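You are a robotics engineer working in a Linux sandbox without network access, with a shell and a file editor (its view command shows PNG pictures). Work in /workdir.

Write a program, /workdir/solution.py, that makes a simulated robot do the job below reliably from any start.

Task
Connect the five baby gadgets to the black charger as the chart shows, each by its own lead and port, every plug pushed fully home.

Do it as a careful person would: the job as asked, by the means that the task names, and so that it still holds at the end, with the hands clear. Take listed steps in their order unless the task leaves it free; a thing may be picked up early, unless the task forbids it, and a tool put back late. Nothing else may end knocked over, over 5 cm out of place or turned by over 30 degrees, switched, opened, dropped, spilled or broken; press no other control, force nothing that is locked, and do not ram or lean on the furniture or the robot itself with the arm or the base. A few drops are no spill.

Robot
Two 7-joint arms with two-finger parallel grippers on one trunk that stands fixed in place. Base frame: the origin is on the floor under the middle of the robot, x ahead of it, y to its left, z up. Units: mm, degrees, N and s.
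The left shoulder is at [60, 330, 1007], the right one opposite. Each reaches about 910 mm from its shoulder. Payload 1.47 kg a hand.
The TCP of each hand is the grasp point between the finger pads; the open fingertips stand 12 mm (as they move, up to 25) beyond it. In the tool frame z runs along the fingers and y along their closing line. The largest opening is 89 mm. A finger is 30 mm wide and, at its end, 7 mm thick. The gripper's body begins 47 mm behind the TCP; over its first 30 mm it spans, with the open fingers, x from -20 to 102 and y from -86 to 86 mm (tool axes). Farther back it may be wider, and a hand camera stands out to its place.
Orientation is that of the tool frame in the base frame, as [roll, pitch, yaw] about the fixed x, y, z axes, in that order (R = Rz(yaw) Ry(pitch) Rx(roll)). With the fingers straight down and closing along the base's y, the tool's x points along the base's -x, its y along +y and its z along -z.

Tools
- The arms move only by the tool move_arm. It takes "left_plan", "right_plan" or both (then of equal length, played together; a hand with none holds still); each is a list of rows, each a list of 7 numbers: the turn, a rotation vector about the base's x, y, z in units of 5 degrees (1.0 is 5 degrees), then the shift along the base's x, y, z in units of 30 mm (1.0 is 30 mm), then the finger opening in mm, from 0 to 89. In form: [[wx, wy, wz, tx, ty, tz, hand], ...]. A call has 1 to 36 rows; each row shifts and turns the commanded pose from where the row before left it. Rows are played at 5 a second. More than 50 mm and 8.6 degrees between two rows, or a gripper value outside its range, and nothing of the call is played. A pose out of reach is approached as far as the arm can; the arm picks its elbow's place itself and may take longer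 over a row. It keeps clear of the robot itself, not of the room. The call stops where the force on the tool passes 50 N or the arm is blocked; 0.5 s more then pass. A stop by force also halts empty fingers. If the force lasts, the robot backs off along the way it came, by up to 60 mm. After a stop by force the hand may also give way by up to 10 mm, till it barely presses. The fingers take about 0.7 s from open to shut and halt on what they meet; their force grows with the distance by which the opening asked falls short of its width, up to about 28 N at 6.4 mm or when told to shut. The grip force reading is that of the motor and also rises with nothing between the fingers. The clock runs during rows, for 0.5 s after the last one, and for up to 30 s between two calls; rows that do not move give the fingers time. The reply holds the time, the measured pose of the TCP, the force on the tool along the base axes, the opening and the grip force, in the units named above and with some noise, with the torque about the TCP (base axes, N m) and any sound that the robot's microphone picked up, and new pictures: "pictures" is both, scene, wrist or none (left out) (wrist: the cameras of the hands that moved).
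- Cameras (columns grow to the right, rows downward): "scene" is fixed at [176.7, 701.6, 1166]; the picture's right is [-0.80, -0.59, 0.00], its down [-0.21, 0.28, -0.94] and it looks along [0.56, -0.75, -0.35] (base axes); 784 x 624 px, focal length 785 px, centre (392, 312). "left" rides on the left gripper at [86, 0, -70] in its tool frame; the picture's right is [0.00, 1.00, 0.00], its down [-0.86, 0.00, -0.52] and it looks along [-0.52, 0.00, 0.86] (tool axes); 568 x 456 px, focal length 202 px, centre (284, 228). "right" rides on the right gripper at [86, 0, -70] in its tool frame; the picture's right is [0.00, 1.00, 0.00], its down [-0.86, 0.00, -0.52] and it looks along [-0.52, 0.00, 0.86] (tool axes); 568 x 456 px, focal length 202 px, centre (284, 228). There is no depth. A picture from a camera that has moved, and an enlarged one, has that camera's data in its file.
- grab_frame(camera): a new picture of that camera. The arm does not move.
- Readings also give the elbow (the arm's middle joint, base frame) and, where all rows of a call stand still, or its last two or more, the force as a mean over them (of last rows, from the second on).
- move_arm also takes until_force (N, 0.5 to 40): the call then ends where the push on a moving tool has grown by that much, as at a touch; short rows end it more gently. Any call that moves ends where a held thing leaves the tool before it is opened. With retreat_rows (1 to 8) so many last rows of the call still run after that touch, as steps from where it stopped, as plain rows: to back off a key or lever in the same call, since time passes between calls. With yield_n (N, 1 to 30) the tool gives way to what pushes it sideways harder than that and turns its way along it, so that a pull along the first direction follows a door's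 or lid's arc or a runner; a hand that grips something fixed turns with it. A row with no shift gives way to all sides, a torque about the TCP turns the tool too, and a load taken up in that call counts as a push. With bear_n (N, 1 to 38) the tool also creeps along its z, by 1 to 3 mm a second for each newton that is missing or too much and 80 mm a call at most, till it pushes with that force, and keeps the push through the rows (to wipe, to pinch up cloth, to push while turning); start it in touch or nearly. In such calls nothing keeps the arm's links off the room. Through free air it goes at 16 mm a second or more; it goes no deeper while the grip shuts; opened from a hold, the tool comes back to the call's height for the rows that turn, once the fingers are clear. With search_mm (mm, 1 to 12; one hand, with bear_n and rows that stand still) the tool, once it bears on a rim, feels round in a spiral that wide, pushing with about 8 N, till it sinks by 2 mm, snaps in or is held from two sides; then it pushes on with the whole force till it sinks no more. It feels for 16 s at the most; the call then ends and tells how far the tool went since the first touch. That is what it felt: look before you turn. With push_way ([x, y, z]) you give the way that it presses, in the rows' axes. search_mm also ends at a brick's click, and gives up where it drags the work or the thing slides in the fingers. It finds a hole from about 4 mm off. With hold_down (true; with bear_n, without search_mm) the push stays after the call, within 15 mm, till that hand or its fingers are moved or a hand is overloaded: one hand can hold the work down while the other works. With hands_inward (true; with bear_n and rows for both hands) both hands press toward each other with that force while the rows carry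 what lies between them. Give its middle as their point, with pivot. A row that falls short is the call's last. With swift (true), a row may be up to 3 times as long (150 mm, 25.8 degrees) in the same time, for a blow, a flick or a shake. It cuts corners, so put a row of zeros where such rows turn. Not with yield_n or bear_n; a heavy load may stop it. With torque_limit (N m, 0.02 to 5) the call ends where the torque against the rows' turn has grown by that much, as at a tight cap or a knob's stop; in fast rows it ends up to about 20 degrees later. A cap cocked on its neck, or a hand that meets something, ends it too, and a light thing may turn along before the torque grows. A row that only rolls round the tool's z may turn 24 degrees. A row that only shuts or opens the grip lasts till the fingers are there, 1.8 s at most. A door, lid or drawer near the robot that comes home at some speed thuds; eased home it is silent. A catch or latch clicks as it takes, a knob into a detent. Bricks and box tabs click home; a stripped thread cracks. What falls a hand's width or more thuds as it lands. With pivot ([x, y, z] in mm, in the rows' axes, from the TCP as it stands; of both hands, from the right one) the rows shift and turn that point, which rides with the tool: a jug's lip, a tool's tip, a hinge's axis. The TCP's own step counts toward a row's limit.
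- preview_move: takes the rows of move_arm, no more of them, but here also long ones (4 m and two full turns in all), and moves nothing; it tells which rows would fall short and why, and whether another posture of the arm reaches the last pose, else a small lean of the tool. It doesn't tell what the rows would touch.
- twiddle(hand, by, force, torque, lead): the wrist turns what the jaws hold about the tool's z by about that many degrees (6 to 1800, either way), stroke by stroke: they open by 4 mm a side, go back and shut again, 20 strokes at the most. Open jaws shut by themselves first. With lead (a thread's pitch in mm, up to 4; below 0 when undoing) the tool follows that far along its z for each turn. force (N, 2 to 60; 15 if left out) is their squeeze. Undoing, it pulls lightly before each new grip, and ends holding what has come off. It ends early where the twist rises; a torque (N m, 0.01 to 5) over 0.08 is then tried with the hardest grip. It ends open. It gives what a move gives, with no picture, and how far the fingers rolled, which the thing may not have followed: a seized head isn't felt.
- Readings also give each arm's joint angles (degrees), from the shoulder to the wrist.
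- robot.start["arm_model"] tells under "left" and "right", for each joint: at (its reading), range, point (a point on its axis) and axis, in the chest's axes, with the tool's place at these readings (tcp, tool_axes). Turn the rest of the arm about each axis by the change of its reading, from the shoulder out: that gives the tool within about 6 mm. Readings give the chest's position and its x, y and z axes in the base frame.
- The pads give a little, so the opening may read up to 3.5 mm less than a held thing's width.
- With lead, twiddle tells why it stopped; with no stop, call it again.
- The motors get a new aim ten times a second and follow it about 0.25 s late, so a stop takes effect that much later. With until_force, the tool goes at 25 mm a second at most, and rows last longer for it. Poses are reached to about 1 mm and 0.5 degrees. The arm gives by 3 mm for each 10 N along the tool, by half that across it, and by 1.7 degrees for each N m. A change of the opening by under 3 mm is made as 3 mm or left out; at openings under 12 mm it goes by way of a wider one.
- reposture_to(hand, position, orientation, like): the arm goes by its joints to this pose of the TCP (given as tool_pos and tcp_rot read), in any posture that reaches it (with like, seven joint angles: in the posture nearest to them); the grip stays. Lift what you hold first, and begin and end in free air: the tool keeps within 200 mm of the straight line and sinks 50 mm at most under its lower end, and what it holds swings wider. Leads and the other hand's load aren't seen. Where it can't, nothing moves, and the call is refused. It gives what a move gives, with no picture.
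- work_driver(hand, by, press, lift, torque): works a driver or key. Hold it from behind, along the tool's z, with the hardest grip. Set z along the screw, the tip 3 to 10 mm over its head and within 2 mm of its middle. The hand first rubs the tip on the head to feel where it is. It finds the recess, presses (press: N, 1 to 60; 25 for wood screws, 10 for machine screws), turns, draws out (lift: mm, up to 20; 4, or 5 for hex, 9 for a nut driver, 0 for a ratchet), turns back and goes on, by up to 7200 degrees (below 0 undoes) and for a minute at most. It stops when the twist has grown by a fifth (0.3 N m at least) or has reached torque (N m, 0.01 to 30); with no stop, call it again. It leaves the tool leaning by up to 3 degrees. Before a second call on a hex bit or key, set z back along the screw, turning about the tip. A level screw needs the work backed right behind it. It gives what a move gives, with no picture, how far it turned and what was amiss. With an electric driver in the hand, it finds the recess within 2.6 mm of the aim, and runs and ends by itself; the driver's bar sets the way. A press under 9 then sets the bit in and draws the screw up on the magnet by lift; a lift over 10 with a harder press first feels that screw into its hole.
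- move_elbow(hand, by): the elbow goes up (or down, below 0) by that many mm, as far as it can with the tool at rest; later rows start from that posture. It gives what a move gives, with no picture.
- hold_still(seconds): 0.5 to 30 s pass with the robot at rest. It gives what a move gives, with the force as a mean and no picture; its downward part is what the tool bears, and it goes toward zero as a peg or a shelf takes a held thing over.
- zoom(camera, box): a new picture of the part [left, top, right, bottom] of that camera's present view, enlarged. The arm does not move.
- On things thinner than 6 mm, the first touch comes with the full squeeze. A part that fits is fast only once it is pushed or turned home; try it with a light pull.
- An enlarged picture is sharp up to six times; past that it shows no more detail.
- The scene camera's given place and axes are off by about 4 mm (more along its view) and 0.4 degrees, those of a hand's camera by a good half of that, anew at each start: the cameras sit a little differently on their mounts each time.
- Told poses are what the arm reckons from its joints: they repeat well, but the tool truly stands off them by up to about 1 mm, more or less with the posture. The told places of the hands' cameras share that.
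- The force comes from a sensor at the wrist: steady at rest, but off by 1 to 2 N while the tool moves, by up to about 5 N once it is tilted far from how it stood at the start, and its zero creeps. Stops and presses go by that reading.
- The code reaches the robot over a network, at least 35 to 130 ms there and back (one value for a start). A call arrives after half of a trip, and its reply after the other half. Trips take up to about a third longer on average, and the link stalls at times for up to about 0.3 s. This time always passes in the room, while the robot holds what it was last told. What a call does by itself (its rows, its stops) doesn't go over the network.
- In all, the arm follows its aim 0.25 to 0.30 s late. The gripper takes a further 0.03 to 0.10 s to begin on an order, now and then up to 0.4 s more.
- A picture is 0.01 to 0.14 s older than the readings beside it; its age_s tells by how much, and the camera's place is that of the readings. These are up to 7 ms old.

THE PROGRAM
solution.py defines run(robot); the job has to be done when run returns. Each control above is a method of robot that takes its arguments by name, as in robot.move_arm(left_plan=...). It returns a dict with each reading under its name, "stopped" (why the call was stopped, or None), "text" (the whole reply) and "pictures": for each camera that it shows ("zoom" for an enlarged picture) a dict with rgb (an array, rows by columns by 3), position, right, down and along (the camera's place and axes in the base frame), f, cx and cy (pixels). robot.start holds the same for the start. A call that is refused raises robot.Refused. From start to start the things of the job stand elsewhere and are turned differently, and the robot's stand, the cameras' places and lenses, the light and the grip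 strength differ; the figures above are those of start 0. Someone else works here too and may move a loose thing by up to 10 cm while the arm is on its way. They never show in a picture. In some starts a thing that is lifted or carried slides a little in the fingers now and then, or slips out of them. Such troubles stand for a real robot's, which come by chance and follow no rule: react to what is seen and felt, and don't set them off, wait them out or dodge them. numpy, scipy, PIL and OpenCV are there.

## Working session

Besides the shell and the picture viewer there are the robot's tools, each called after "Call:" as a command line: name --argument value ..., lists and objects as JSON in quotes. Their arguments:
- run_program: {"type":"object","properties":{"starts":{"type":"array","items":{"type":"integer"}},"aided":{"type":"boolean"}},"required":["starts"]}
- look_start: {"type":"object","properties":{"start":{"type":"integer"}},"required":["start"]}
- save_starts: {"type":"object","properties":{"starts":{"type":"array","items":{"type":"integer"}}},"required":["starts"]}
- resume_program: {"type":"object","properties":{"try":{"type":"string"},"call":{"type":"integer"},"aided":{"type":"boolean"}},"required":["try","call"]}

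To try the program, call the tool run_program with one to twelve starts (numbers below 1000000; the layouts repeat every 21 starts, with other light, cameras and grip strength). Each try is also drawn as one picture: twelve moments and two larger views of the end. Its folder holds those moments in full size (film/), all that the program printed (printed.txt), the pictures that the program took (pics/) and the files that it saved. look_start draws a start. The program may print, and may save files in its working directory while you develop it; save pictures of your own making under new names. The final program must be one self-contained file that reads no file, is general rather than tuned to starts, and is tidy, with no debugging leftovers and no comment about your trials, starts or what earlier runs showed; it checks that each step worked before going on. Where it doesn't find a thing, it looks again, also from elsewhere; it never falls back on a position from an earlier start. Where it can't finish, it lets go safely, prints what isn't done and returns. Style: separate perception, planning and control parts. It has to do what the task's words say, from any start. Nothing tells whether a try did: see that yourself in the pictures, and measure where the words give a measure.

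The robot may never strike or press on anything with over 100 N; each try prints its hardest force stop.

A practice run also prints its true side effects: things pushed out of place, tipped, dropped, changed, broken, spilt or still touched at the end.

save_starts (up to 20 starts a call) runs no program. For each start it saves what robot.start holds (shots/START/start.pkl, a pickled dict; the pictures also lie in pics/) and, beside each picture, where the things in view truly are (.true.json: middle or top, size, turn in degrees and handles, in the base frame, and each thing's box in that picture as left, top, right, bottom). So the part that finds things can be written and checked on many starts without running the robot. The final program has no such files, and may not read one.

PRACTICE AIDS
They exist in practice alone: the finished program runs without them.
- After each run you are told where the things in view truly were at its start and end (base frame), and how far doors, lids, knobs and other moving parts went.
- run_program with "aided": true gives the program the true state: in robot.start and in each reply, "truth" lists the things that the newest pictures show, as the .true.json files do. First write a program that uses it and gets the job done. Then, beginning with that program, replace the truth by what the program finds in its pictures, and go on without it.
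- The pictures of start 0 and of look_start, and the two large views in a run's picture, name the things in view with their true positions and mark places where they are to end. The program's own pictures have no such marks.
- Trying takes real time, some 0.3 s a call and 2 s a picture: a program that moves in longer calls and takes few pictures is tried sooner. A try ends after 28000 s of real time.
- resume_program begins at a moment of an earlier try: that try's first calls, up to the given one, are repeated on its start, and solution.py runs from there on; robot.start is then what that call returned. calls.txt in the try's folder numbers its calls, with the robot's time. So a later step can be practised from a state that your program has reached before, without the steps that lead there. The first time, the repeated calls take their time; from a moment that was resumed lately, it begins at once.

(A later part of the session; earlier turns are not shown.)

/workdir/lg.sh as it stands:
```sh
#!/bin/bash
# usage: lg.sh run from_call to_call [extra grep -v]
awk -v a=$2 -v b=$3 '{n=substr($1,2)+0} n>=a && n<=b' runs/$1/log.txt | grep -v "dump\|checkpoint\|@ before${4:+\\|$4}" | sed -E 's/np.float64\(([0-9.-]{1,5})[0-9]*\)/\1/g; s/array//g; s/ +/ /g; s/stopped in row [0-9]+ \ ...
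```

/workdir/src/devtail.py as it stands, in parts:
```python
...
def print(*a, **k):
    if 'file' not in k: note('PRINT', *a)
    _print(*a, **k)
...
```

```bash
cd /workdir && for s in 0 4 5 12 13 19; do echo "== $s: $(wc -l < runs/012_start$s/log.txt) lines"; grep -c peck runs/012_start$s/log.txt; done; ./lg.sh 012_start4 0 2000 "peck\|rehearse\|fits\|socket \|order" | cut -c1-200 | head -150
```

```text
== 0: 559 lines
168
== 4: 601 lines
134
== 5: 508 lines
193
== 12: 248 lines
97
== 13: 464 lines
155
== 19: 425 lines
120
[1 2s] reposture left [2. 23.8 12.5 83.6 -0.1 92.5 -165.7] 1.6
[2 4s] reposture right [2.3 23.9 12.2 83.6 0. 92.4 -165.7] 3.5
[4 4s] correction left [1.1 -1.5 3.5 0.1 -0. -0.1]
[5 4s] correction right [-2.3 3. -0.6 0.1 -0. -0.1]
[7 4s] table 742.65
[16 11s] sockets ('r', [679.0, 310.4, 776.8]) ('f', [687.4, 201.3, 776.7]) ('p', [681.2, 104.3, 776.8]) ('p', [679.0, 66.2, 776.5]) ('p', [676.5, 28.5, 776.6]) ('p', [674.6, -9.5, 776.9]) ('p', [672.9
[19 19s] seat [676.5 28.5 776.6] True [665. 24.1 788.3 0. 24.3 0. ] [-2. 0.9 1.1]
[22 25s] seat [687.4 201.3 776.7] True [664.7 200.9 788.7 -0.1 24.4 -0. ] [-1.3 -0.7 -0.3]
[25 31s] seat [679. 310.4 776.8] True [664.8 310.6 789.8 -0.1 25.2 0.4] [-3.7 0.8 2.1]
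[29 39s] seat [674.1 -141.6 777.3] True [665.4 -141.1 790.2 0.1 24.5 -0.5] [-6. -0.2 2.4]
[32 44s] seat [689.5 -243.2 777. ] True [665.1 -243. 788.1 -0. 25. 0.2] [-4.2 0.4 1.5]
[35 51s] seat [676. -352.4 776.9] True [665.5 -352.4 789.8 0. 25.1 0.1] [-3.4 0.4 1. ]
[46 60s] sockets ('r', [689.4, 310.8, 776.7]) ('f', [689.2, 201.2, 776.5]) ('f', [609.3, 191.4, 770.6]) ('p', [689.0, 99.9, 777.1]) ('p', [688.7, 62.1, 777.3]) ('p', [688.6, 24.1, 777.3]) ('p', [688.1
[55 67s] sockets ('r', [688.2, 310.4, 777.2]) ('f', [688.4, 201.4, 776.8]) ('p', [689.4, 100.2, 776.6]) ('p', [689.4, 62.1, 776.5]) ('p', [689.3, 24.1, 776.5]) ('p', [689.2, -13.7, 777.6]) ('p', [689.
[58 71s] likeness [1 0 3 2 4] [50. 90. 95. 92. 95.]
[63 76s] survey ly[644, 27, -86]19 sy[626, 317, 92]16 lr[644, -42, 84]18 sr[632, -338, -92]15 lg[527, 173, 92]18 sg[554, -251, -87]14 lb[598, -237, -91]17 sb[618, 186, 87]14 lp[525, 18, 91]18 sp[542, 
[64 76s] pick small red plug right 0 (-15, 15) 
[71 87s] touch True 0.34 [-0.5 0.2 0.3] ([627.3, -329.6, 769.7, -91.8, 12. , 8. ]), opening=26.83, sweep=0, lo=26.83, cost=4.0)
[74 89s] held 14.4 was [3.6 0. -27.1 1.7 -11.9 -7.2] is [4.2 -0.2 -26.7 1. -11.7 -5.4] 0.67
[80 105s] held 14.4 was [4.2 -0.2 -26.7 1. -11.7 -5.4] is [4.3 -0.4 -26.7 0.2 -11.9 -4.2] 0.61
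[85 120s] push 18 False [-3.4 0.2 -0.4 0. -0.1 -0.2] [-1.6 -0.1 -1.1] 14.4 the force on the tool change
[86 123s] push 26 True [0.3 0.1 -0.8 -0. -0.1 0.1] [-3.3 0.2 -0.8] 14.4 the force on the tool change
[94 129s] survey ly[644, 25, -82]20 sy[627, 317, 93]16 lr[663, -5, 18]23 lg[527, 172, 95]18 sg[554, -250, -86]14 lb[598, -237, -92]17 sb[619, 186, 87]15 lp[525, 18, 93]18 sp[542, -426, -88]14
[96 132s] pick large yellow plug right 0 (-75, 105) 
[103 142s] touch False -3.31 [-0.6 0.9 1. ] ([639.1, 28.9, 768.9, -85.9, 4. , 12. ]), opening=24.24, sweep=76, lo=0.0, cost=10.42)
[106 146s] sweep True [3.5 -58.3 0.3 0.3 0.1 -0. ] [-0.4 0.6 0.4]
[106 146s] PRINT large yellow plug: the fingers were held up beside it
[112 152s] survey ly[643, 29, -83]20 sy[627, 321, 93]16 lr[662, -1, 16]23 lg[527, 172, 93]18 sg[554, -250, -86]14 lb[599, -237, -93]18 sb[619, 185, 86]14 lp[525, 16, 92]18 sp[543, -425, -90]14
[114 154s] pick large red plug right 0 (-90, 30) 
[121 163s] touch True 11.56 [-0.1 -0.2 0.4] ([657.2, -0.8, 766.7, 17. , 4. , -4. ]), opening=23.41, sweep=0, lo=23.41, cost=8.785)
[121 163s] PRINT large red plug: the fingers came down on something
[127 168s] survey ly[643, 30, -83]20 sy[627, 321, 90]16 lr[662, -1, 20]24 lg[527, 172, 96]18 sg[554, -250, -87]14 lb[599, -237, -93]18 sb[619, 185, 86]15 lp[526, 17, 91]18 sp[543, -425, -88]14
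[129 170s] pick large yellow plug right 0 (-75, 45) 
[136 181s] touch False -4.14 [0.1 0.3 0.3] ([637.3, 33.2, 769.6, -86.2, 4. , 12. ]), opening=31.24, sweep=62, lo=0.0, cost=12.74)
[139 185s] sweep True [3.3 -61.2 -0.2 0.3 0.1 -0. ] [-0.5 -0.2 0.4]
[139 185s] PRINT large yellow plug: the fingers were held up beside it
[145 190s] survey ly[641, 34, -84]20 sy[627, 326, 92]16 lr[662, 4, 17]24 lg[527, 171, 98]18 sg[554, -250, -86]14 lb[599, -237, -93]17 sb[619, 185, 85]14 lp[526, 16, 94]18 sp[542, -425, -90]14
[147 191s] pick large red plug right 0 (-90, 30) 
[154 200s] touch True 11.31 [0.2 0. -0.1] ([656.6, 2.9, 765.5, 14.6, 4. , 0. ]), opening=23.0, sweep=0, lo=23.0, cost=10.09)
[154 200s] PRINT large red plug: the fingers came down on something
[160 204s] survey ly[641, 35, -84]20 sy[627, 326, 88]15 lr[662, 5, 18]24 lg[527, 172, 95]18 sg[554, -251, -87]14 lb[599, -237, -93]18 sb[619, 185, 86]15 lp[526, 17, 90]18 sp[542, -426, -88]14
[161 204s] pick small purple plug right 0 (0, 0) 
[168 215s] touch True 0.71 [-0.3 0.2 0.2] ([541. , -417.8, 767.1, -88.4, 12. , 0. ]), opening=26.0, sweep=0, lo=26.0, cost=0.0)
[171 217s] held 14.1 was [5. 0.2 -23.9 -0.2 -12.3 -0.6] is [4.8 -0.2 -24. 0.2 -11.9 -0.1] 0.55
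[177 229s] held 14.1 was [4.8 -0.2 -24. 0.2 -11.9 -0.1] is [4.7 -0.3 -23.9 0. -12.2 0.2] 0.69
[184 250s] push 18 True [-1.6 -0. 0.9 -0.2 -0.5 0. ] [-3. 0.8 3. ] 14.1 the force on the tool changed
[192 256s] survey ly[641, 35, -83]20 sy[626, 326, 91]16 lr[662, 5, 16]24 lg[527, 172, 96]18 sg[554, -251, -86]14 lb[599, -238, -92]17 sb[619, 186, 85]15 lp[525, 0, 92]18
[194 257s] pick large red plug right 0 (-90, 30) 
[201 265s] touch True 11.56 [-0.3 0.1 0.2] ([656.4, 4.7, 766.7, 15.9, 4. , -4. ]), opening=23.41, sweep=0, lo=23.41, cost=16.69)
[201 265s] PRINT large red plug: the fingers came down on something
[207 270s] survey ly[641, 35, -84]20 sy[627, 327, 91]16 lr[662, 5, 18]24 lg[527, 171, 93]18 sg[554, -251, -88]14 lb[599, -237, -93]18 sb[619, 185, 85]14 lp[525, 1, 88]18
[208 270s] pick small blue plug left 0 (-15, -30) MOVE
[215 281s] touch True 1.11 [-0.1 0.5 1.1] ([617.1, 176.1, 767.1, 86.7, 12. , 0. ]), opening=22.0, sweep=0, lo=22.0, cost=14.06)
[218 283s] held 14.1 was [5.8 -0.2 -24.2 0.2 -13. -0.4] is [5.7 -0.2 -24.1 -0. -13. 0.3] 0.52
[229 300s] survey ly[641, 35, -84]19 sy[627, 327, 90]15 lr[660, 5, 30]23 lg[527, 172, 94]18 sg[554, -251, -88]14 lb[597, -264, -98]17 sb[603, 156, 85]14 lp[525, 1, 90]18
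[230 300s] pick small blue plug left 0 (-30, -105) MOVE
[237 311s] touch True 0.21 [0.3 0.2 0.7] ([601.5, 147.3, 767.1, 86.7, 12. , 0. ]), opening=26.0, sweep=0, lo=26.0, cost=0.0)
[240 314s] held 14.1 was [6. 0.3 -23.2 -0.2 -12.2 0.5] is [5.8 -0.2 -23.4 -0. -13. 0.3] 0.52
[251 332s] survey ly[641, 36, -84]20 sy[627, 328, 91]15 lr[659, 8, 34]23 lg[527, 173, 97]18 sg[554, -250, -88]14 lb[607, -356, -111]18 sb[573, 52, 87]13 lp[526, 2, 88]17
[252 332s] pick small green plug right 0 (30, 30) 
[259 343s] touch True -0.09 [-0.5 0.7 0.4] ([552.1, -243.5, 767.1, -86.4, 12. , 0. ]), opening=26.0, sweep=76, lo=0.0, cost=9.344)
[262 349s] sweep False [0. 0. 0.4 0. 0. 0. ] [-0.2 0.3 0. ]
[264 350s] width 0.0
[264 350s] PRINT small green plug: the fingers are not closed on the plug alone
[270 355s] survey ly[641, 35, -85]19 sy[626, 327, 88]15 lr[659, 6, 31]23 lg[527, 174, 95]18 sg[589, -240, -67]14 lb[607, -357, -106]18 sb[572, 51, 85]14 lp[519, 15, 96]18
[271 355s] pick small green plug right 0 (0, 30) 
[278 365s] touch True 0.51 [-0.9 0.1 0.5] ([584.5, -233.9, 767.1, -66.5, 12. , 0. ]), opening=26.0, sweep=0, lo=26.0, cost=0.0)
[281 367s] held 14.1 was [4.3 0.3 -24. 0.1 -12.6 -0.4] is [4.5 0.2 -24. 0.1 -12.4 -0.2] 0.63
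[287 378s] held 14.1 was [4.5 0.2 -24. 0.1 -12.4 -0.2] is [4.3 -0.2 -23.9 0.1 -12.4 -0.1] 0.64
[302 415s] held 14.1 was [4.3 -0.2 -23.9 0.1 -12.4 -0.1] is [4.3 -0.3 -23.9 -0. -12.7 0.2] 0.71
[328 490s] short right [630.7 -244.6 798.8 0.3 12.7 -0.2] [625.3 -243.5 798.1 0.4 12.6 -0.5] None [-0.3 0.4 -0.5] [-35.9 37.7 48.4 113. -51.2 37.3 -136.6]
[332 499s] PRINT small green plug: the right hand did not get where it should
[338 503s] survey ly[641, 35, -85]20 sy[626, 327, 87]16 lr[659, 6, 31]23 lg[561, 156, 85]18 sg[591, -221, -38]15 lb[606, -356, -104]18 sb[573, 51, 85]13 lp[517, 9, 91]19
[339 503s] pick small yellow plug left 0 (-15, -15) 
[346 514s] touch True -0.09 [-0.2 -0.1 0.8] ([624. , 318.8, 768.3, 92. , 12. , -4. ]), opening=22.41, sweep=0, lo=22.41, cost=2.8)
[349 516s] held 14.4 was [5.7 0.8 -25.8 -0.4 -12.4 2.6] is [5.7 -0.1 -25.7 0.1 -12.4 3.7] 0.65
[355 529s] held 14.4 was [5.7 -0.1 -25.7 0.1 -12.4 3.7] is [5.8 0.1 -25.7 -0. -12.4 4.7] 0.66
[359 541s] push 18 True [1.9 -0.7 -0.6 -0.1 -0.7 0.5] [-11.9 2.3 3.1] 14.4 None
[367 546s] survey ly[626, 22, -50]20 lr[661, 7, 21]24 lg[561, 156, 86]17 sg[591, -222, -39]15 lb[606, -356, -104]18 sb[572, 50, 86]13 lp[516, 8, 90]18
[368 546s] pick large green plug left 0 (-30, -90) MOVE
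[375 557s] touch True -0.69 [0.1 0.2 0.6] ([559.3, 151.2, 765.5, 81.8, 4. , 0. ]), opening=30.0, sweep=76, lo=0.0, cost=3.02)
[378 563s] sweep False [0. -0. -0.2 0. 0. 0. ] [0.4 1.3 0.4]
[380 565s] held 18.5 was [5.8 0.5 -21.3 0.2 -5.5 0. ] is [5.9 0.5 -21.1 -0.6 -5.4 -0.3] 0.52
[391 583s] survey ly[623, 23, -46]21 lr[665, 11, 18]24 lg[531, 69, 69]18 sg[598, -244, -14]15 lb[607, -361, -108]19 sb[567, 48, 89]13 lp[516, 6, 77]16
[392 583s] pick large blue plug right 0 (-75, 0) MOVE
[399 594s] touch True 0.41 [-0.3 0.4 0.3] ([607.5, -356.1, 765.5, -109.4, 4. , 0. ]), opening=30.0, sweep=28, lo=30.0, cost=2.06)
[402 598s] sweep False [0. -0. 0.9 0. 0. 0. ] [-2.4 -0.4 0.9]
[404 599s] held 18.1 was [4.9 -0. -21.6 0.1 -5.4 -0.4] is [4.9 0.1 -21.7 0.1 -5. -0.1] 0.53
[404 599s] PRINT large blue plug: another lead lies on it
[411 605s] survey ly[623, 22, -47]21 lr[664, 9, 19]24 lg[531, 69, 65]18 sg[598, -246, -12]15 lb[608, -361, -108]18 sb[566, 47, 92]13 lp[513, 8, 84]18
[412 605s] pick large blue plug right 0 (-60, 0) MOVE
[419 617s] touch True -0.09 [-0.3 0.3 0.3] ([608. , -356.4, 765.5, -108.3, 4. , 0. ]), opening=30.0, sweep=50, lo=0.0, cost=2.5)
[422 621s] sweep False [0. 0. 0.4 0. 0. 0. ] [-0.9 -0.1 0.4]
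[424 622s] held 18.1 was [4.8 -0.8 -21.6 -0.5 -5.2 3.3] is [5. 0.1 -21.7 0.2 -5.2 -0.2] 0.51
[424 622s] PRINT large blue plug: another lead lies on it
[431 629s] survey ly[623, 22, -46]21 lr[665, 10, 18]24 lg[531, 71, 64]19 sg[599, -247, -12]15 lb[609, -362, -105]18 sb[566, 47, 89]14 lp[512, 10, 81]17
[433 631s] pick large purple plug left 0 (15, -60) 
[440 641s] touch True -0.69 [0.2 0.3 0.6] ([511.1, 6.7, 765.5, 90.4, 4. , 0. ]), opening=30.0, sweep=76, lo=0.0, cost=4.434)
[443 647s] sweep False [0. 0. -0.2 0. 0. 0. ] [0.1 0.2 0.3]
[445 648s] held 18.1 was [5.6 0.1 -21.3 0.1 -5.6 -0.7] is [5.8 -0.4 -21.3 0. -5.6 0.2] 0.67
[451 661s] held 18.1 was [5.8 -0.4 -21.3 0. -5.6 0.2] is [5.8 -0.4 -21.2 0.1 -5.4 0.2] 0.61
[467 701s] held 18.1 was [5.8 -0.4 -21.2 0.1 -5.4 0.2] is [5.8 -0.4 -21.3 0.1 -5.9 0.3] 0.63
[494 779s] short left [628.2 -52.5 796.5 0.2 5.9 -0.3] [622.9 -51.9 797.3 0.5 5.9 -0.2] None [0.1 -0.2 0.3] [11.6 55.4 36.9 72.7 -39.1 58.9 -125.2]
[498 789s] PRINT large purple plug: the left hand did not get where it should
[504 794s] survey ly[624, 24, -50]20 lr[665, 15, 24]24 lg[545, -35, 57]20 sg[612, -258, 17]12 lb[610, -368, -104]18 sb[579, 42, 84]14 lp[518, -33, 69]21
[506 796s] pick large purple plug left 0 (15, -120) 
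[513 806s] touch True -0.79 [0. 0. 0.9] ([513.8, -40.4, 765.5, 63.3, 4. , 0. ]), opening=30.0, sweep=50, lo=0.0, cost=2.5)
[516 811s] sweep False [0. 0. -0.3 0. 0. 0. ] [0. -0.3 0.6]
[518 812s] held 18.1 was [6.2 1.3 -19.9 0.4 -7.8 -0.5] is [5.7 -0.4 -20.3 0.1 -7.7 0.3] 0.63
[524 825s] held 18.1 was [5.7 -0.4 -20.3 0.1 -7.7 0.3] is [5.9 -0.5 -20.3 0. -7.8 0.3] 0.58
[539 862s] held 18.1 was [5.9 -0.5 -20.3 0. -7.8 0.3] is [5.9 -0.5 -20.3 0.1 -7.7 0.2] 0.61
[566 940s] short left [627.6 -52.6 795.4 0.2 7.7 -0.2] [622.4 -53.3 795.4 0.2 7.7 0.1] None [0.1 0. 0.6] [11.9 54.4 36. 74.9 -40.5 56.6 -123.7]
[570 953s] PRINT large purple plug: the left hand did not get where it should
[576 957s] survey ly[625, 24, -50]21 lr[665, 17, 29]24 lg[564, -26, 80]14 sg[613, -263, 25]14 lb[610, -370, -105]18 sb[578, 42, 85]14 lp[535, -156, 15]21
[577 957s] pick large yellow plug left 0 (-15, 90) 
[584 967s] touch True 0.41 [-0.3 -0.1 1.1] ([620. , 26.4, 765.5, -46.8, 4. , 0. ]), opening=30.0, sweep=0, lo=30.0, cost=9.110)
[587 969s] held 18.1 was [5.5 0.3 -21.4 0.1 -4.9 -0.9] is [5.4 0.4 -21.4 -0.2 -4.7 0.1] 0.76
[593 980s] held 18.1 was [5.4 0.4 -21.4 -0.2 -4.7 0.1] is [5.5 0.5 -21.4 -0.2 -4.9 0.1] 0.69
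[601 1004s] push 18 True [0. -0.2 0.5 -0.3 -0.9 0.3] [-16.5 4.5 5.3] 18.1 None
[609 1010s] survey lr[663, 20, 24]23 lg[564, -28, 84]14 sg[613, -263, 25]13 lb[610, -369, -103]18 sb[575, 43, 89]13 lp[535, -156, 15]21
[611 1012s] pick large purple plug right 0 (15, -30) 
[618 1020s] touch True 0.61 [-0.3 0.4 -0.4] ([529. , -159.3, 765.5, 20.8, 4. , 0. ]), opening=30.0, sweep=0, lo=30.0, cost=0.0)
[621 1022s] held 18.1 was [6.7 0. -19. 0.1 -9.5 -0.5] is [6.5 0.2 -19.6 0. -10.6 -0.4] 0.58
[627 1036s] wide fit [6.6 -0.3 -19.6 -0. -11.2 -0.1] 0.46 [2.8 -0.3 -17.3 -0.2 -7.8 0. ] 0.61
[627 1036s] held 18.1 was [6.5 0.2 -19.6 0. -10.6 -0.4] is [2.8 -0.3 -17.3 -0.2 -7.8 0. ] 0.61
[631 1050s] PRINT large purple plug: it has shifted in the fingers
[637 1053s] survey lr[664, 19, 25]23 lg[552, 11, 57]18 sg[620, -264, 24]13 lb[612, -369, -108]19 sb[576, 42, 91]14 lp[547, -185, 1]20
[639 1056s] pick large red plug left 0 (-45, -15) 
[646 1065s] touch True -0.14 [0. -0.3 0.8] ([656.6, 20.6, 769.6, 27.4, 4. , -12. ]), opening=31.24, sweep=0, lo=31.24, cost=18.0)
[649 1067s] wide fit [4.9 0.4 -25.5 0.3 -3.1 12.2] 0.45 [8. -0.1 -29.3 -0.1 2.1 11.9] 0.54
[649 1067s] held 19.2 was [4.9 0. -25.6 -1. -3.2 13.4] is [4.9 0.4 -25.5 0.3 -3.1 12.2] 0.45
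[655 1077s] held 19.2 was [4.9 0.4 -25.5 0.3 -3.1 12.2] is [5.1 0.4 -25.7 -0.7 -3.5 10.1] 0.64
[669 1111s] held 18.9 was [5.1 0.4 -25.7 -0.7 -3.5 10.1] is [5.2 0.4 -25.9 -1. -3.7 8.5] 0.69
[695 1186s] short left [629.4 -13.2 801.9 0.8 3.5 -8.5] [624.3 -12.9 801.6 1.1 3.1 -8.4] None [0.2 0. 0.2] [-10.4 62.7 60.8 81.9 -54.5 59.9 -121.7]
[699 1194s] PRINT large red plug: the left hand did not get where it should
[705 1199s] survey lr[616, 8, 45]23 lg[552, 12, 56]17 sg[618, -262, 15]13 lb[612, -369, -110]19 sb[576, 43, 91]14 lp[546, -185, -1]20
[706 1199s] pick small blue plug left 0 (30, -120) 
[713 1211s] touch True 0.21 [0.1 0.4 0.7] ([575.9, 35.3, 767.1, 92.7, 12. , 0. ]), opening=26.0, sweep=16, lo=26.0, cost=1.82)
[716 1214s] sweep False [0. 0. 0.7 0. 0. 0. ] [0.4 -0.1 -0.1]
[718 1215s] held 14.1 was [5.6 -0.1 -24.1 0.1 -12.9 -0.6] is [5.7 -0.3 -24.2 -0. -13. 0.4] 0.55
[724 1235s] held 14.1 was [5.7 -0.3 -24.2 -0. -13. 0.4] is [5.6 -0.2 -24.3 -0. -13. 0.2] 0.59
[729 1250s] push 18 True [1.7 -0.3 -0.6 -0.1 -0.6 -0.2] [-14.5 1.6 2.4] 14.1 None
[737 1256s] survey lr[628, 69, 49]20 lg[552, 1, 55]18 sg[626, -209, 38]13 lb[586, -46, -77]18 lp[545, -185, 1]20
[739 1258s] pick large blue plug right 0 (-60, 120) 
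[746 1269s] touch True 2.51 [0.2 0.1 0.6] ([582.9, -45.9, 765.5, -79.3, 4. , 0. ]), opening=30.0, sweep=62, lo=0.0, cost=6.74)
[746 1269s] PRINT large blue plug: the fingers came down on something
[752 1273s] survey lr[624, 68, 61]20 lg[552, 2, 54]19 sg[627, -209, 38]13 lb[586, -46, -80]18 lp[545, -185, -2]20
[754 1275s] pick large green plug left 0 (-30, -45) 
[761 1284s] touch True 2.59 [0.5 0.5 2.1] ([550.5, 2.4, 764.5, 41.5, 0. , 0. ]), opening=24.0, sweep=62, lo=0.0, cost=7.74)
[761 1284s] PRINT large green plug: the fingers came down on something
```

```bash
cd /workdir && ./lg.sh 012_start4 278 332 "fits" | cut -c1-160 | head -70; echo; ./lg.sh 012_start4 449 494 "fits" | cut -c1-160 | head -60
```

```text
[278 365s] touch True 0.51 [-0.9 0.1 0.5] ([584.5, -233.9, 767.1, -66.5, 12. , 0. ]), opening=26.0, sweep=0, lo=26.0, cost=0.0)
[281 367s] held 14.1 was [4.3 0.3 -24. 0.1 -12.6 -0.4] is [4.5 0.2 -24. 0.1 -12.4 -0.2] 0.63
[287 378s] held 14.1 was [4.5 0.2 -24. 0.1 -12.4 -0.2] is [4.3 -0.2 -23.9 0.1 -12.4 -0.1] 0.64
[287 378s] socket 0 [-0. -0.1 -0.1] 0.85
[288 381s] rehearse [-0.3 1. -0.1 -0.2 0.1 0.1]
[289 384s] rehearse [-0.4 0.1 -0. 0.3 -0.2 -0.3]
[290 387s] peck 0.0 0.0 [1.1 -0. -0.1 -0.3 -0.1 0. ] [-7. -1.6 2.6]
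[291 390s] peck 0.0 0.6 [1. 0.8 -0.1 -0.1 -0.3 0.2] [-6.7 0.2 0. ]
[292 393s] peck 0.0 -0.6 [0.9 0.6 -0.2 -0.1 -0.1 0.2] [-6.9 0. 1.8]
[293 396s] peck -0.6 0.0 [1. 0.6 -0.2 -0.1 -0.1 0.2] [-6.7 0.4 1.7]
[294 399s] peck 0.6 0.0 [0.8 1.2 -0.2 -0.1 -0.1 0.2] [-6.3 0.1 1.9]
[295 402s] peck -0.6 0.6 [0.5 0.1 -0.3 -0.1 -0.1 0.2] [-4.3 1.3 -1.3]
[296 406s] peck 0.6 0.6 [0.6 0.4 -0.3 -0.2 -0.1 0.1] [-4.2 -0.5 -0.8]
[297 409s] peck -0.6 -0.6 [0.6 0.2 -0.4 -0.1 -0. 0.2] [-3.7 1. 0.3]
[298 412s] peck 0.6 -0.6 [0.1 1.1 -0.3 -0.1 -0.1 0.1] [-6.5 -0.2 1.9]
[302 415s] held 14.1 was [4.3 -0.2 -23.9 0.1 -12.4 -0.1] is [4.3 -0.3 -23.9 -0. -12.7 0.2] 0.71
[302 415s] socket 0 [-0. -1.5 -0.5] 0.79
[303 418s] rehearse [-0.1 1. 0.1 0.3 -0.2 -0.2]
[304 422s] rehearse [0.1 0. -0. -0.2 -0.2 -0.2]
[305 424s] peck 0.0 0.0 [1. 0.4 -0.1 0.3 -0.1 0.2] [-7. -0.3 2.5]
[306 427s] peck 0.0 0.6 [1. 0.5 -0.1 0.3 -0.1 0.2] [-6.5 0.1 1.7]
[307 430s] peck 0.0 -0.6 [0.8 0.2 -0.2 0.1 0.1 0. ] [-6. -0.3 3.2]
[308 434s] peck -0.6 0.0 [0.7 -0.1 -0.1 0.1 0. 0. ] [-6. -0.3 1.7]
[309 437s] peck 0.6 0.0 [0.4 1.4 0.1 0.1 -0.1 0. ] [-6.6 0.1 1.1]
[310 440s] peck -0.6 0.6 [0.5 -0.3 -0. 0.1 0. 0.1] [-4. 0.4 0.4]
[311 443s] peck 0.6 0.6 [0.2 0.5 -0. 0.1 -0.1 0. ] [-4.6 0.4 0.1]
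[312 446s] peck -0.6 -0.6 [0.3 -0.4 -0.3 0.1 0.2 0. ] [-4.4 -0.2 3.2]
[313 449s] peck 0.6 -0.6 [0.1 0.5 -0. 0.1 0.1 0. ] [-5.6 -1. 3.4]
[314 452s] peck 0.0 1.2 [0.2 -0.2 -0.1 0.1 0. 0. ] [-3.3 0.3 -0.5]
[315 455s] peck 0.0 -1.2 [0.2 -0.1 -0.2 0.2 0.2 0. ] [-3.5 0.1 2.2]
[316 459s] peck -0.6 1.2 [-0.2 -0.8 -0. 0.1 0. 0.1] [-3.2 0.6 -2.7]
[317 462s] peck 0.6 1.2 [-0.1 0.1 0.3 0.1 0.1 0. ] [-2.1 0.1 -2. ]
[318 465s] peck -0.6 -1.2 [-1.2 -0.4 -1. 0.1 0.1 0. ] [-3.6 0.3 1.7]
[319 468s] peck 0.6 -1.2 [-1.4 1. -0.9 0.2 0.2 0. ] [-4.3 0.2 2.2]
[320 471s] peck 0.0 1.8 [-0.7 -0.3 0.9 0.1 0.1 0.1] [-1.2 0.7 -1.5]
[321 474s] peck 0.0 -1.8 [-1.7 0.3 -1.3 0.2 0.2 0.1] [-3. 0.9 2.3]
[322 478s] peck -1.2 0.0 [-1.2 -1.5 -0.7 0.1 0.1 0.1] [-1.6 0.6 -1.5]
[323 480s] peck 1.2 0.0 [-1.8 0.6 -1.2 0.1 0.1 0. ] [-1.5 0.6 -1.6]
[324 484s] peck -0.6 1.8 [-1.7 -1. 1. 0.1 0.2 0. ] [-1.6 0.5 -0.9]
[325 487s] peck 0.6 1.8 [-1.8 0.2 1.2 0.1 0.2 0.1] [-0.4 0.5 -0.4]
[328 490s] short right [630.7 -244.6 798.8 0.3 12.7 -0.2] [625.3 -243.5 798.1 0.4 12.6 -0.5] None [-0.3 0.4 -0.5] [-35.9 37.7 48.4 113. -51.2 37.3 -136.6]
[332 499s] PRINT small green plug: the right hand did not get where it should

[451 661s] held 18.1 was [5.8 -0.4 -21.3 0. -5.6 0.2] is [5.8 -0.4 -21.2 0.1 -5.4 0.2] 0.61
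[451 661s] socket 0 [-0. -0.9 -1.4] 0.99
[452 665s] rehearse [-0.3 0.3 0. 0.1 0.3 -0.1]
[453 667s] rehearse [0.2 0.3 0.2 0.1 -0.1 0.2]
[454 670s] rehearse [-0.1 -0.4 -0.7 0. -0.5 -0.1]
[455 673s] peck 0.0 0.0 [1.6 -0.3 -0.4 0.1 -0.1 0. ] [-5.4 0.8 0.7]
[456 676s] peck 0.0 0.6 [1.5 -0.5 -0.2 0.1 -0.1 0. ] [-5.1 0.9 0.8]
[457 679s] peck 0.0 -0.6 [1.5 -0.4 -0.2 0.2 0.1 0. ] [-5.4 0.9 1.8]
[458 682s] peck -0.6 0.0 [1.4 -0.6 -0.2 0.1 -0. 0. ] [-4.5 1. 0.2]
[459 685s] peck 0.6 0.0 [0.7 0.5 0.1 0.1 -0. 0. ] [-4. 0.1 -0.1]
[460 689s] peck -0.6 0.6 [1.1 -0.7 -0.4 0.2 -0. 0. ] [-3.8 0.6 -0.2]
[461 692s] peck 0.6 0.6 [0.5 0.3 -0.1 -0.1 -0. -0.1] [-2.7 -0.8 -0.7]
[462 695s] peck -0.6 -0.6 [0.9 -0.5 0. 0.1 0.1 -0.1] [-3.5 0.2 0.8]
[463 698s] peck 0.6 -0.6 [0.5 0.6 -0.1 0.2 0.1 0. ] [-3.1 0.7 1.3]
[467 701s] held 18.1 was [5.8 -0.4 -21.2 0.1 -5.4 0.2] is [5.8 -0.4 -21.3 0.1 -5.9 0.3] 0.63
[467 701s] socket 0 [-0. -1.2 -1.7] 0.98
[468 705s] rehearse [0. -0.4 0.5 0.2 -0.3 0. ]
[469 708s] rehearse [0.1 0.1 -0.4 0.1 -0.2 0. ]
[470 710s] rehearse [0.1 -0.2 -0.1 0.1 0.1 -0.2]
[471 713s] peck 0.0 0.0 [1.1 -0.4 0.1 0.1 -0.1 -0.2] [-4.1 1. 1.2]
[472 716s] peck 0.0 0.6 [1.1 -0.4 0.4 -0.4 -0.5 0.1] [-3.2 -0.2 -0.2]
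[473 719s] peck 0.0 -0.6 [1.1 -0.4 0.2 -0.2 -0.2 0.1] [-3.8 1. 1.3]
[474 722s] peck -0.6 0.0 [0.7 -0.8 0.2 -0.2 -0.3 0.1] [-3.9 0.8 1.3]
[475 725s] peck 0.6 0.0 [1. 0.3 0.3 -0.2 -0.3 0.1] [-3.1 0.5 0.7]
[476 729s] peck -0.6 0.6 [0.8 -0.8 0.3 -0.3 -0.3 0. ] [-3.2 -0.9 0.3]
[477 732s] peck 0.6 0.6 [0.5 0.8 0.4 -0.2 -0.3 0.1] [-2.5 -0.2 -0.9]
[478 735s] peck -0.6 -0.6 [0.8 -0.4 0.2 -0.2 -0.2 0.1] [-3.1 0.8 1.3]
[479 738s] peck 0.6 -0.6 [0.3 0.6 0.1 -0.2 -0.2 0. ] [-2.3 -0.6 1.1]
[480 741s] peck 0.0 1.2 [0.2 -0.3 0.5 -0.3 -0.3 0. ] [-1.9 -1.1 -1.7]
[481 744s] peck 0.0 -1.2 [0.1 0. -0. -0.2 -0.1 0. ] [-1.9 -0.9 2.3]
[482 747s] peck -0.6 1.2 [-0.1 0.2 0.3 -0.2 -0.3 0.1] [-1.4 -0.1 -1.4]
[483 750s] peck 0.6 1.2 [0.4 0.8 1.8 -0.2 -0.1 0. ] [-0.4 -0.9 0.1]
[484 754s] peck -0.6 -1.2 [-0.2 -0.8 -0.1 -0.2 0. 0. ] [-1.4 -0.3 2.7]
[485 757s] peck 0.6 -1.2 [-0.4 0.5 -0. -0.2 -0.1 0. ] [-0.8 -0.6 1. ]
[486 760s] peck 0.0 1.8 [-0.6 0.1 2.2 -0.2 -0.1 0.1] [0.1 0.1 0.2]
[487 763s] peck 0.0 -1.8 [-1. 0.9 -1.8 -0.2 -0.1 0.1] [0. -0.2 0.2]
[488 766s] peck -1.2 0.0 [-1.2 -0.9 0.2 -0.2 -0.1 0.1] [0.1 0.1 0.3]
[489 769s] peck 1.2 0.0 [-1.3 2. 0.4 -0.2 -0.1 0.1] [0.1 -0.5 0.4]
[490 772s] peck -0.6 1.8 [-1.1 -0.1 1.9 -0.2 -0.1 0.1] [0.2 -0.3 0.1]
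[491 776s] peck 0.6 1.8 [-1.5 0.6 2.4 -0.2 -0.1 0.1] [0. -0.1 0.4]
[494 779s] short left [628.2 -52.5 796.5 0.2 5.9 -0.3] [622.9 -51.9 797.3 0.5 5.9 -0.2] None [0.1 -0.2 0.3] [11.6 55.4 36.9 72.7 -39.1 58.9 -125.2]
```

```bash
cd /workdir && cat runs/011_start0/log.txt | cut -c1-220 | tail -20; sed -n 486,492p runs/012_start4/calls.txt | cut -c1-900; head -3 runs/012_start4/calls.txt | cut -c1-400; ls runs/012_start4 | grep -v pkl
```

```text
[1 0s] start [707.1 248.2 801.3  -1.   14.7  -1.6] 14.1
[4 174s] probe 0 0 3.5 [ 2.2  0.9 -1.5] [-2.5  0.1 -0.7] 5 [ 2.7  0.8 -1.5] [-6.6  0.6  0.6]
[8 180s] probe 0.7 0 3.5 [ 2.6  1.2 -1.1] [-2.3 -0.4  0.6] 5 [ 2.9  1.3 -1.4] [-6.1 -0.2  2.2]
[12 186s] probe -0.7 0 3.5 [ 2.3  0.6 -1.1] [-1.3  0.9  0.1] 5 [ 2.8  0.4 -1.5] [-7.   1.1  2.5]
[16 192s] probe 1.4 0 3.5 [ 3.   1.6 -1.3] [-2.3  0.   0.1] 5 [ 3.2  1.7 -1.3] [-5.6  0.5  1.4]
[20 198s] probe -1.4 0 3.5 [ 2.7 -0.  -1.1] [-1.9  1.   0.3] 5 [ 2.9 -0.3 -1.5] [-3.7  0.9  0.7]
[24 204s] probe 2.1 0 3.5 [ 2.7  2.1 -1.4] [-0.7 -0.7 -0.4] 5 [ 3.   2.2 -1.4] [-4.1  0.1  0.5]
[28 211s] probe -2.1 0 3.5 [ 3.  -0.4 -1.6] [-2.6  0.9  0.5] 5 [ 3.1 -0.4 -1.4] [-5.4  1.6  1.2]
[32 217s] probe 0 0.7 3.5 [ 2.9  0.4 -0.5] [-2.6  0.   0.4] 5 [ 3.4  0.4 -1.4] [-4.   0.5 -0.3]
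[36 223s] probe 0 -0.7 3.5 [ 3.   0.7 -1.5] [-1.2  0.7 -0.1] 5 [ 3.1  0.6 -1.4] [-3.5  0.9  0.8]
[40 229s] probe 0 1.4 3.5 [3.3 0.6 0.3] [-0.3  0.5 -0.7] 5 [3.9 0.8 0.2] [-1.7  0.9 -0.7]
[44 236s] probe 0 -1.4 3.5 [ 3.7  0.7 -0.1] [ 0.9 -0.3  0.8] 5 [3.8 0.7 0. ] [-2.  -0.2  1.6]
[48 242s] probe 0 2.1 3.5 [3.  0.1 1.3] [-2.  -0.5  1. ] 5 [3.8 0.7 0.4] [-3.5 -0.2  0. ]
[52 248s] probe 0 -2.1 3.5 [ 2.9  0.8 -0.1] [0.2 0.1 0.2] 5 [ 3.8  0.8 -0.2] [-1.9  0.5  0.8]
[56 254s] probe 0 -2.8 3.5 [ 2.1  0.5 -0.1] [-6.6  1.1  2.6] 5 [ 3.4  0.6 -0.1] [-5.3  0.3  1.7]
[60 261s] probe 0 2.8 3.5 [2.6 0.7 1.3] [-3.  -0.3 -1.3] 5 [3.4 0.8 0.7] [-3.3 -0.3 -1.6]
[62 262s] back [ 0.3  1.1 -0.5  0.  -0.4  0. ]
486 759.9 s move_arm
487 763.1 s move_arm
488 766.3 s move_arm
489 769.3 s move_arm
490 772.5 s move_arm
491 775.5 s move_arm
492 775.6 s zoom
1 1.6 s reposture_to
2 3.5 s reposture_to
3 4.5 s move_arm
calls.txt
film
film.png
log.txt
pics
printed.txt
solution.py
states.txt
```

```bash
cd /workdir && cat > st.py <<'E'
import re,sys,glob
for run in sorted(glob.glob('runs/012_*')):
    print('==',run)
    cur=None;n=0;first=None
    for l in open(run+'/log.txt'):
        l=re.sub(r'np.float64\(([0-9.-]{1,5})[0-9]*\)',r'\1',l); l=re.sub(' +',' ',l).replace('[ ','[')
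        if ' pick ' in l: cur=l.split('pick ')[1][:13]
        if '@ before' in l: n=0
        if ' peck ' in l:
            n+=1
            m=re.findall(r'\[([^\]]*)\]',l)
            v=m[1].split()[:3]; last=(l.split()[3:5],v,m[2])
            if n==1: first=last; print(l.split()[0],cur,'first',' '.join(v),'F',m[2])
        if ' push ' in l:
            m=re.findall(r'\[([^\]]*)\]',l)
            print('      n',n,*(last[0] if n>1 else ''),last[1][0],'push',*l.split()[3:5],' '.join(m[1].split()[:3]),'F',m[2],l.strip()[-4:])
E
python st.py
```

```text
== runs/012_start0
[76 large yellow  first 1. -1.6 -0.5 F -7.6 -0.6 2.8
      n 5 0.6 0.0 1.8 push 18 False -2.9 -0.1 -0.6 F -1.1 0.5 -0.8 nged
      n 5 0.6 0.0 1.8 push 26 True 0.8 -0.6 -1.3 F -0.7 0.7 -0.7 nged
[138 large red plu first 1.1 -0. 0.3 F -6.3 1.8 2.3
[153 large red plu first 1.2 -0. 0.7 F -6.9 1.4 2.5
[207 large green p first 1.2 -0. 0.2 F -6.5 2.1 2.4
[221 large green p first 1.9 -0.1 0.3 F -6.1 1.4 1.8
      n 1 1.9 push 18 True 0.4 0.4 0.6 F -19.6 5.2 6.2 None
[251 large purple  first 0.6 0.1 -0.7 F -6.6 3. 1. 
[267 large purple  first 0.5 0.4 -0.2 F -7.2 2.9 0.9
[325 large blue pl first 1.6 0.4 0.6 F -6.7 1.4 2. 
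[341 large blue pl first 1.4 0.2 -0.1 F -6.5 2.1 2.5
[395 small red plu first 1.5 0.8 0.1 F -3.9 -1.5 1.1
[411 small red plu first 0.5 0.1 0.7 F -7.9 -1.4 4.1
[465 small yellow  first 1.8 0.3 -0.6 F -4.2 0.5 0.2
[481 small yellow  first 2.3 0.2 -0.1 F -5. 1.2 3.8
      n 1 2.3 push 18 True 1.6 0.7 0.1 F -16.1 2.5 7.5 None
[510 small blue pl first 2.3 -0.3 -0.8 F -2.1 0.6 -2. 
      n 1 2.3 push 18 False -2.4 -0.2 -0.2 F -0.7 0.5 -1.4 nged
      n 1 2.3 push 26 True 0.8 -0.3 -0.3 F -21.9 0.4 4.4 None
[541 small purple  first 1.7 -0.6 -0.6 F -4.8 -0.9 0.6
      n 2 0.0 0.6 1.9 push 18 True 1.5 0.1 -1. F -15.2 -1.1 3.6 None
[572 small red plu first 1.2 1.9 1.9 F -5.7 0.2 2.5
[587 small red plu first 1.9 -0.1 -1.1 F -3.3 -0.8 -1.1
      n 1 1.9 push 18 False -5.8 0.1 -0.9 F -0.2 -0.5 -0.6 nged
[596 small red plu first 3.3 0.8 -0.1 F -3. -0.5 -0.5
      n 1 3.3 push 18 False -5.7 0.6 0.4 F -2.7 -0.3 -0.9 nged
[691 small red plu first -1.5 0.6 -0.8 F -25.4 -5.5 4.7
== runs/012_start12
[79 large blue pl first 0.3 0.4 0.2 F -8.5 -3.4 2.3
[95 large blue pl first -1.3 0.2 1.7 F -11.9 -4.9 4.7
[148 small red plu first 1.7 -0.6 -0.2 F -3.6 -1.4 -0.7
      n 2 0.0 0.6 2. push 18 True -2.7 -0.4 -0.6 F 0.5 -0.9 -0.8 ange
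[228 large purple  first -1. -0.2 -0.4 F -12.8 3.8 4.7
[244 large purple  first -0.2 -0.8 -1.3 F -9. 3. 1.5
[272 large purple  first -0.1 -0.9 -0.9 F -7. 1.9 0.7
== runs/012_start13
[74 small red plu first 2.2 0.9 -0.1 F -3.4 0.2 1.1
      n 1 2.2 push 18 True 0.3 1. 0.3 F -18.3 -3.4 6.  None
[106 large blue pl first 0.9 1. 0.1 F -6.3 -0.6 1.6
[150 large purple  first 0.8 -0.9 0.6 F -9.5 3.5 4.4
[194 large red plu first -0.6 -0.1 0.9 F -8. 2.7 2.9
[208 large red plu first 0.9 -0.2 0.6 F -7.1 2.1 2.7
[284 small yellow  first 0.1 -0.8 -0.1 F -8.6 0.5 1.7
[300 small yellow  first 0.6 -0.2 0.5 F -8.6 0.4 3.5
[355 large blue pl first 1.2 1.3 0.6 F -6.7 0.1 3.1
[371 large blue pl first 3.1 0.6 -0.6 F -1.7 -0.1 -2.1
      n 1 3.1 push 18 False -4. 0.9 -0.4 F -2.3 0.2 -2.2 ange
      n 1 3.1 push 26 False -4. 0.7 -0.5 F -3.2 0.8 -2.1 ange
      n 1 3.1 push 34 False -2.6 1.2 -1.4 F -32.9 -10.4 3.8 None
[380 large blue pl first 2.5 0.8 -1. F -3.3 0. -0.5
      n 1 2.5 push 18 False -2.8 2.3 -1.1 F -2.3 1.7 -0.8 ange
      n 1 2.5 push 26 False -2.9 1.4 -1.4 F -3. 2. -0.3 ange
      n 1 2.5 push 34 False -0.8 1.9 -2.6 F -31.1 -7.3 4.2 None
[531 small yellow  first 1.6 -0.1 -0.3 F -5.8 0.4 2. 
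[547 small yellow  first 1.6 -0.5 -0.5 F -5.9 0.3 0.5
[574 small yellow  first 1.6 -0.1 -0.2 F -4.5 0.1 -0.4
== runs/012_start19
[84 small red plu first 2.8 0.3 0.4 F -1.5 1.4 0.4
      n 1 2.8 push 18 True 1.3 0.1 0.7 F -14.3 -1.8 5.8 None
[115 large yellow  first 1.2 1.1 0.7 F -3. -0.5 1. 
[129 large yellow  first 1.7 0.4 0.6 F -3.7 -0.3 0.4
      n 3 0.0 -0.6 1.9 push 18 False -4.3 0.7 0.9 F -0.4 1.1 1.3 ange
[140 large yellow  first 0.5 1.1 -0.9 F -2.5 0.6 -0.4
[206 large purple  first 2.5 0. -0.4 F -2.5 0.4 0.1
      n 1 2.5 push 18 False -3.3 0.4 -0.3 F 1.6 -0.2 -1.3 nged
      n 1 2.5 push 26 False -0.3 0.3 -0.1 F 1.7 -0.3 -0.6 nged
      n 1 2.5 push 34 True 2. 0. -0. F -25.2 11. 7.5 None
[240 large blue pl first 2.5 0.7 -0.1 F -2.7 -0.8 1.3
      n 1 2.5 push 18 False -5.1 0.7 -0.1 F 0.4 0.3 -0.9 nged
[247 large blue pl first 1.9 0.3 0. F -3.2 -0.9 0.7
      n 1 1.9 push 18 False -3.6 0.5 0.1 F 0.5 0.5 -1.2 nged
      n 1 1.9 push 26 True 0.6 0.2 0. F -3.2 -1.8 0.7 ange
[278 small green p first 2.7 0.2 -0.3 F -1.9 0.3 -1.6
      n 1 2.7 push 18 False 0.1 0.5 -0.1 F -15.5 -1.6 4.  None
      n 1 2.7 push 26 True 3.5 0.4 -0. F -16.2 -1.7 4.3 None
[376 small yellow  first 1.8 -0.8 -0.4 F -5.7 -0.2 -0.8
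      n 2 0.0 0.6 2.1 push 18 True 1.4 0. -0.7 F -13.7 2.5 3.4 None
[419 small purple  first 1.5 0.3 0.9 F -7.4 0.4 4. 
[435 small purple  first 0.2 -0.1 -2. F -7.8 -0.1 2. 
[462 small purple  first 1.5 -0.3 0.4 F -5.6 -0.6 2.2
[529 small purple  first 2.4 0.5 1.2 F -10.2 -1.5 11.6
      n 1 2.4 push 18 True 0.9 1.9 0.4 F -21.3 -1.1 14.3 None
== runs/012_start4
[84 small red plu first 1.8 0.5 -0.4 F -4.3 0.1 1. 
      n 1 1.8 push 18 False -3.4 0.2 -0.4 F -1.6 -0.1 -1.1 ange
      n 1 1.8 push 26 True 0.3 0.1 -0.8 F -3.3 0.2 -0.8 ange
[181 small purple  first 1.5 0.2 0.3 F -7. 0.3 4.2
      n 3 0.0 -0.6 2. push 18 True -1.6 -0. 0.9 F -3. 0.8 3.  nged
[290 small green p first 1.1 -0. -0.1 F -7. -1.6 2.6
[305 small green p first 1. 0.4 -0.1 F -7. -0.3 2.5
[358 small yellow  first 2.6 -0.1 -0.7 F -3.5 0. -0.7
      n 1 2.6 push 18 True 1.9 -0.7 -0.6 F -11.9 2.3 3.1 None
[455 large purple  first 1.6 -0.3 -0.4 F -5.4 0.8 0.7
[471 large purple  first 1.1 -0.4 0.1 F -4.1 1. 1.2
[527 large purple  first 0.9 -0.7 0.2 F -4.3 1. 2.4
[543 large purple  first 0.7 -1.1 0.4 F -6.9 1.7 3.3
[596 large yellow  first 0. -0.6 0.4 F -8.7 1.9 2.3
      n 5 0.6 0.0 1.8 push 18 True 0. -0.2 0.5 F -16.5 4.5 5.3 None
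[657 large red plu first 1.5 -0.6 -0.3 F -3. 0.1 0.9
[672 large red plu first 1.6 -0.7 -0.2 F -3.4 0.7 1. 
[728 small blue pl first 2.9 0.2 -0.7 F -1.4 0.7 -2.2
      n 1 2.9 push 18 True 1.7 -0.3 -0.6 F -14.5 1.6 2.4 None
[872 large purple  first 1.7 0.9 0. F -4.8 -0.4 0.8
      n 3 0.0 -0.6 1.9 push 18 False -1.1 0.7 0.5 F -1.9 0. 1.2 ange
      n 3 0.0 -0.6 1.9 push 26 True 2.5 0.7 0.5 F -20. -4.7 9.4 None
== runs/012_start5
[122 small red plu first 3. 0.4 -0. F -2.6 -1.3 0.6
      n 1 3. push 18 True 1.4 0.3 0.1 F -12.9 -3.1 4.3 None
[152 small purple  first 1.7 -0. 0.7 F -7.2 -0.2 3.1
[168 small purple  first 1.6 0.1 0.5 F -6.4 0. 2. 
[196 small purple  first 0.7 0.9 -1.8 F -7.3 -0.3 1.6
[264 large yellow  first 1.5 0.3 0.2 F -5.3 0.9 1.8
[280 large yellow  first 1.6 0.2 0.4 F -4.5 -0.1 1.9
[356 large blue pl first 1. -0.4 0.6 F -5.4 0.6 1.8
[371 large blue pl first 1.6 -0.4 0.6 F -4.2 0.4 0.9
[437 large red plu first 1.8 -0.2 0.2 F -6.8 2.6 3.1
      n 1 1.8 push 18 True 0.1 -0.2 0.7 F -19.3 6.3 8.2 None
[541 small yellow  first 2. 0.3 0.1 F -4. 0.2 0.6
      n 1 2. push 18 True 1.4 -0.3 0.6 F -15. 1.5 4.  None
[584 large blue pl first 1.4 -0.3 0.4 F -4.9 0. 1.5
[600 large blue pl first 1.5 -0.6 0.6 F -5.8 0.3 1.9
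[628 large blue pl first -0.1 0.1 -2.2 F -9. 0.1 1.7
```

```bash
cd /workdir && cat show.py; python show.py 012_start4 "[0,1,6,8,12,14,19,21]"
```

```text
exec(open('dev.py').read())
def surveys(run,cols=2,out='v/a.png',k=0.85,pick=None):
    ims=[];lb=[]
    for i,f in enumerate(sorted(glob.glob(f'runs/{run}*/d*_survey.pkl'))):
        if pick is not None and i not in pick: continue
        d=D(f); b=d['bench']; face=b.face(b.middle)
        m=TableMap(d['views'],b.table,(face-260,b.middle-480),(face+25,b.middle+480))
        ims.append(np.clip(m.rgb[::-1,::-1,::-1],0,255).astype(np.uint8)); lb.append(f.split('/')[-1][:4])
    mont(ims,cols,out,k,lb)
if __name__=='__main__':
    surveys(sys.argv[1],pick=eval(sys.argv[2]) if len(sys.argv)>2 else None)
```

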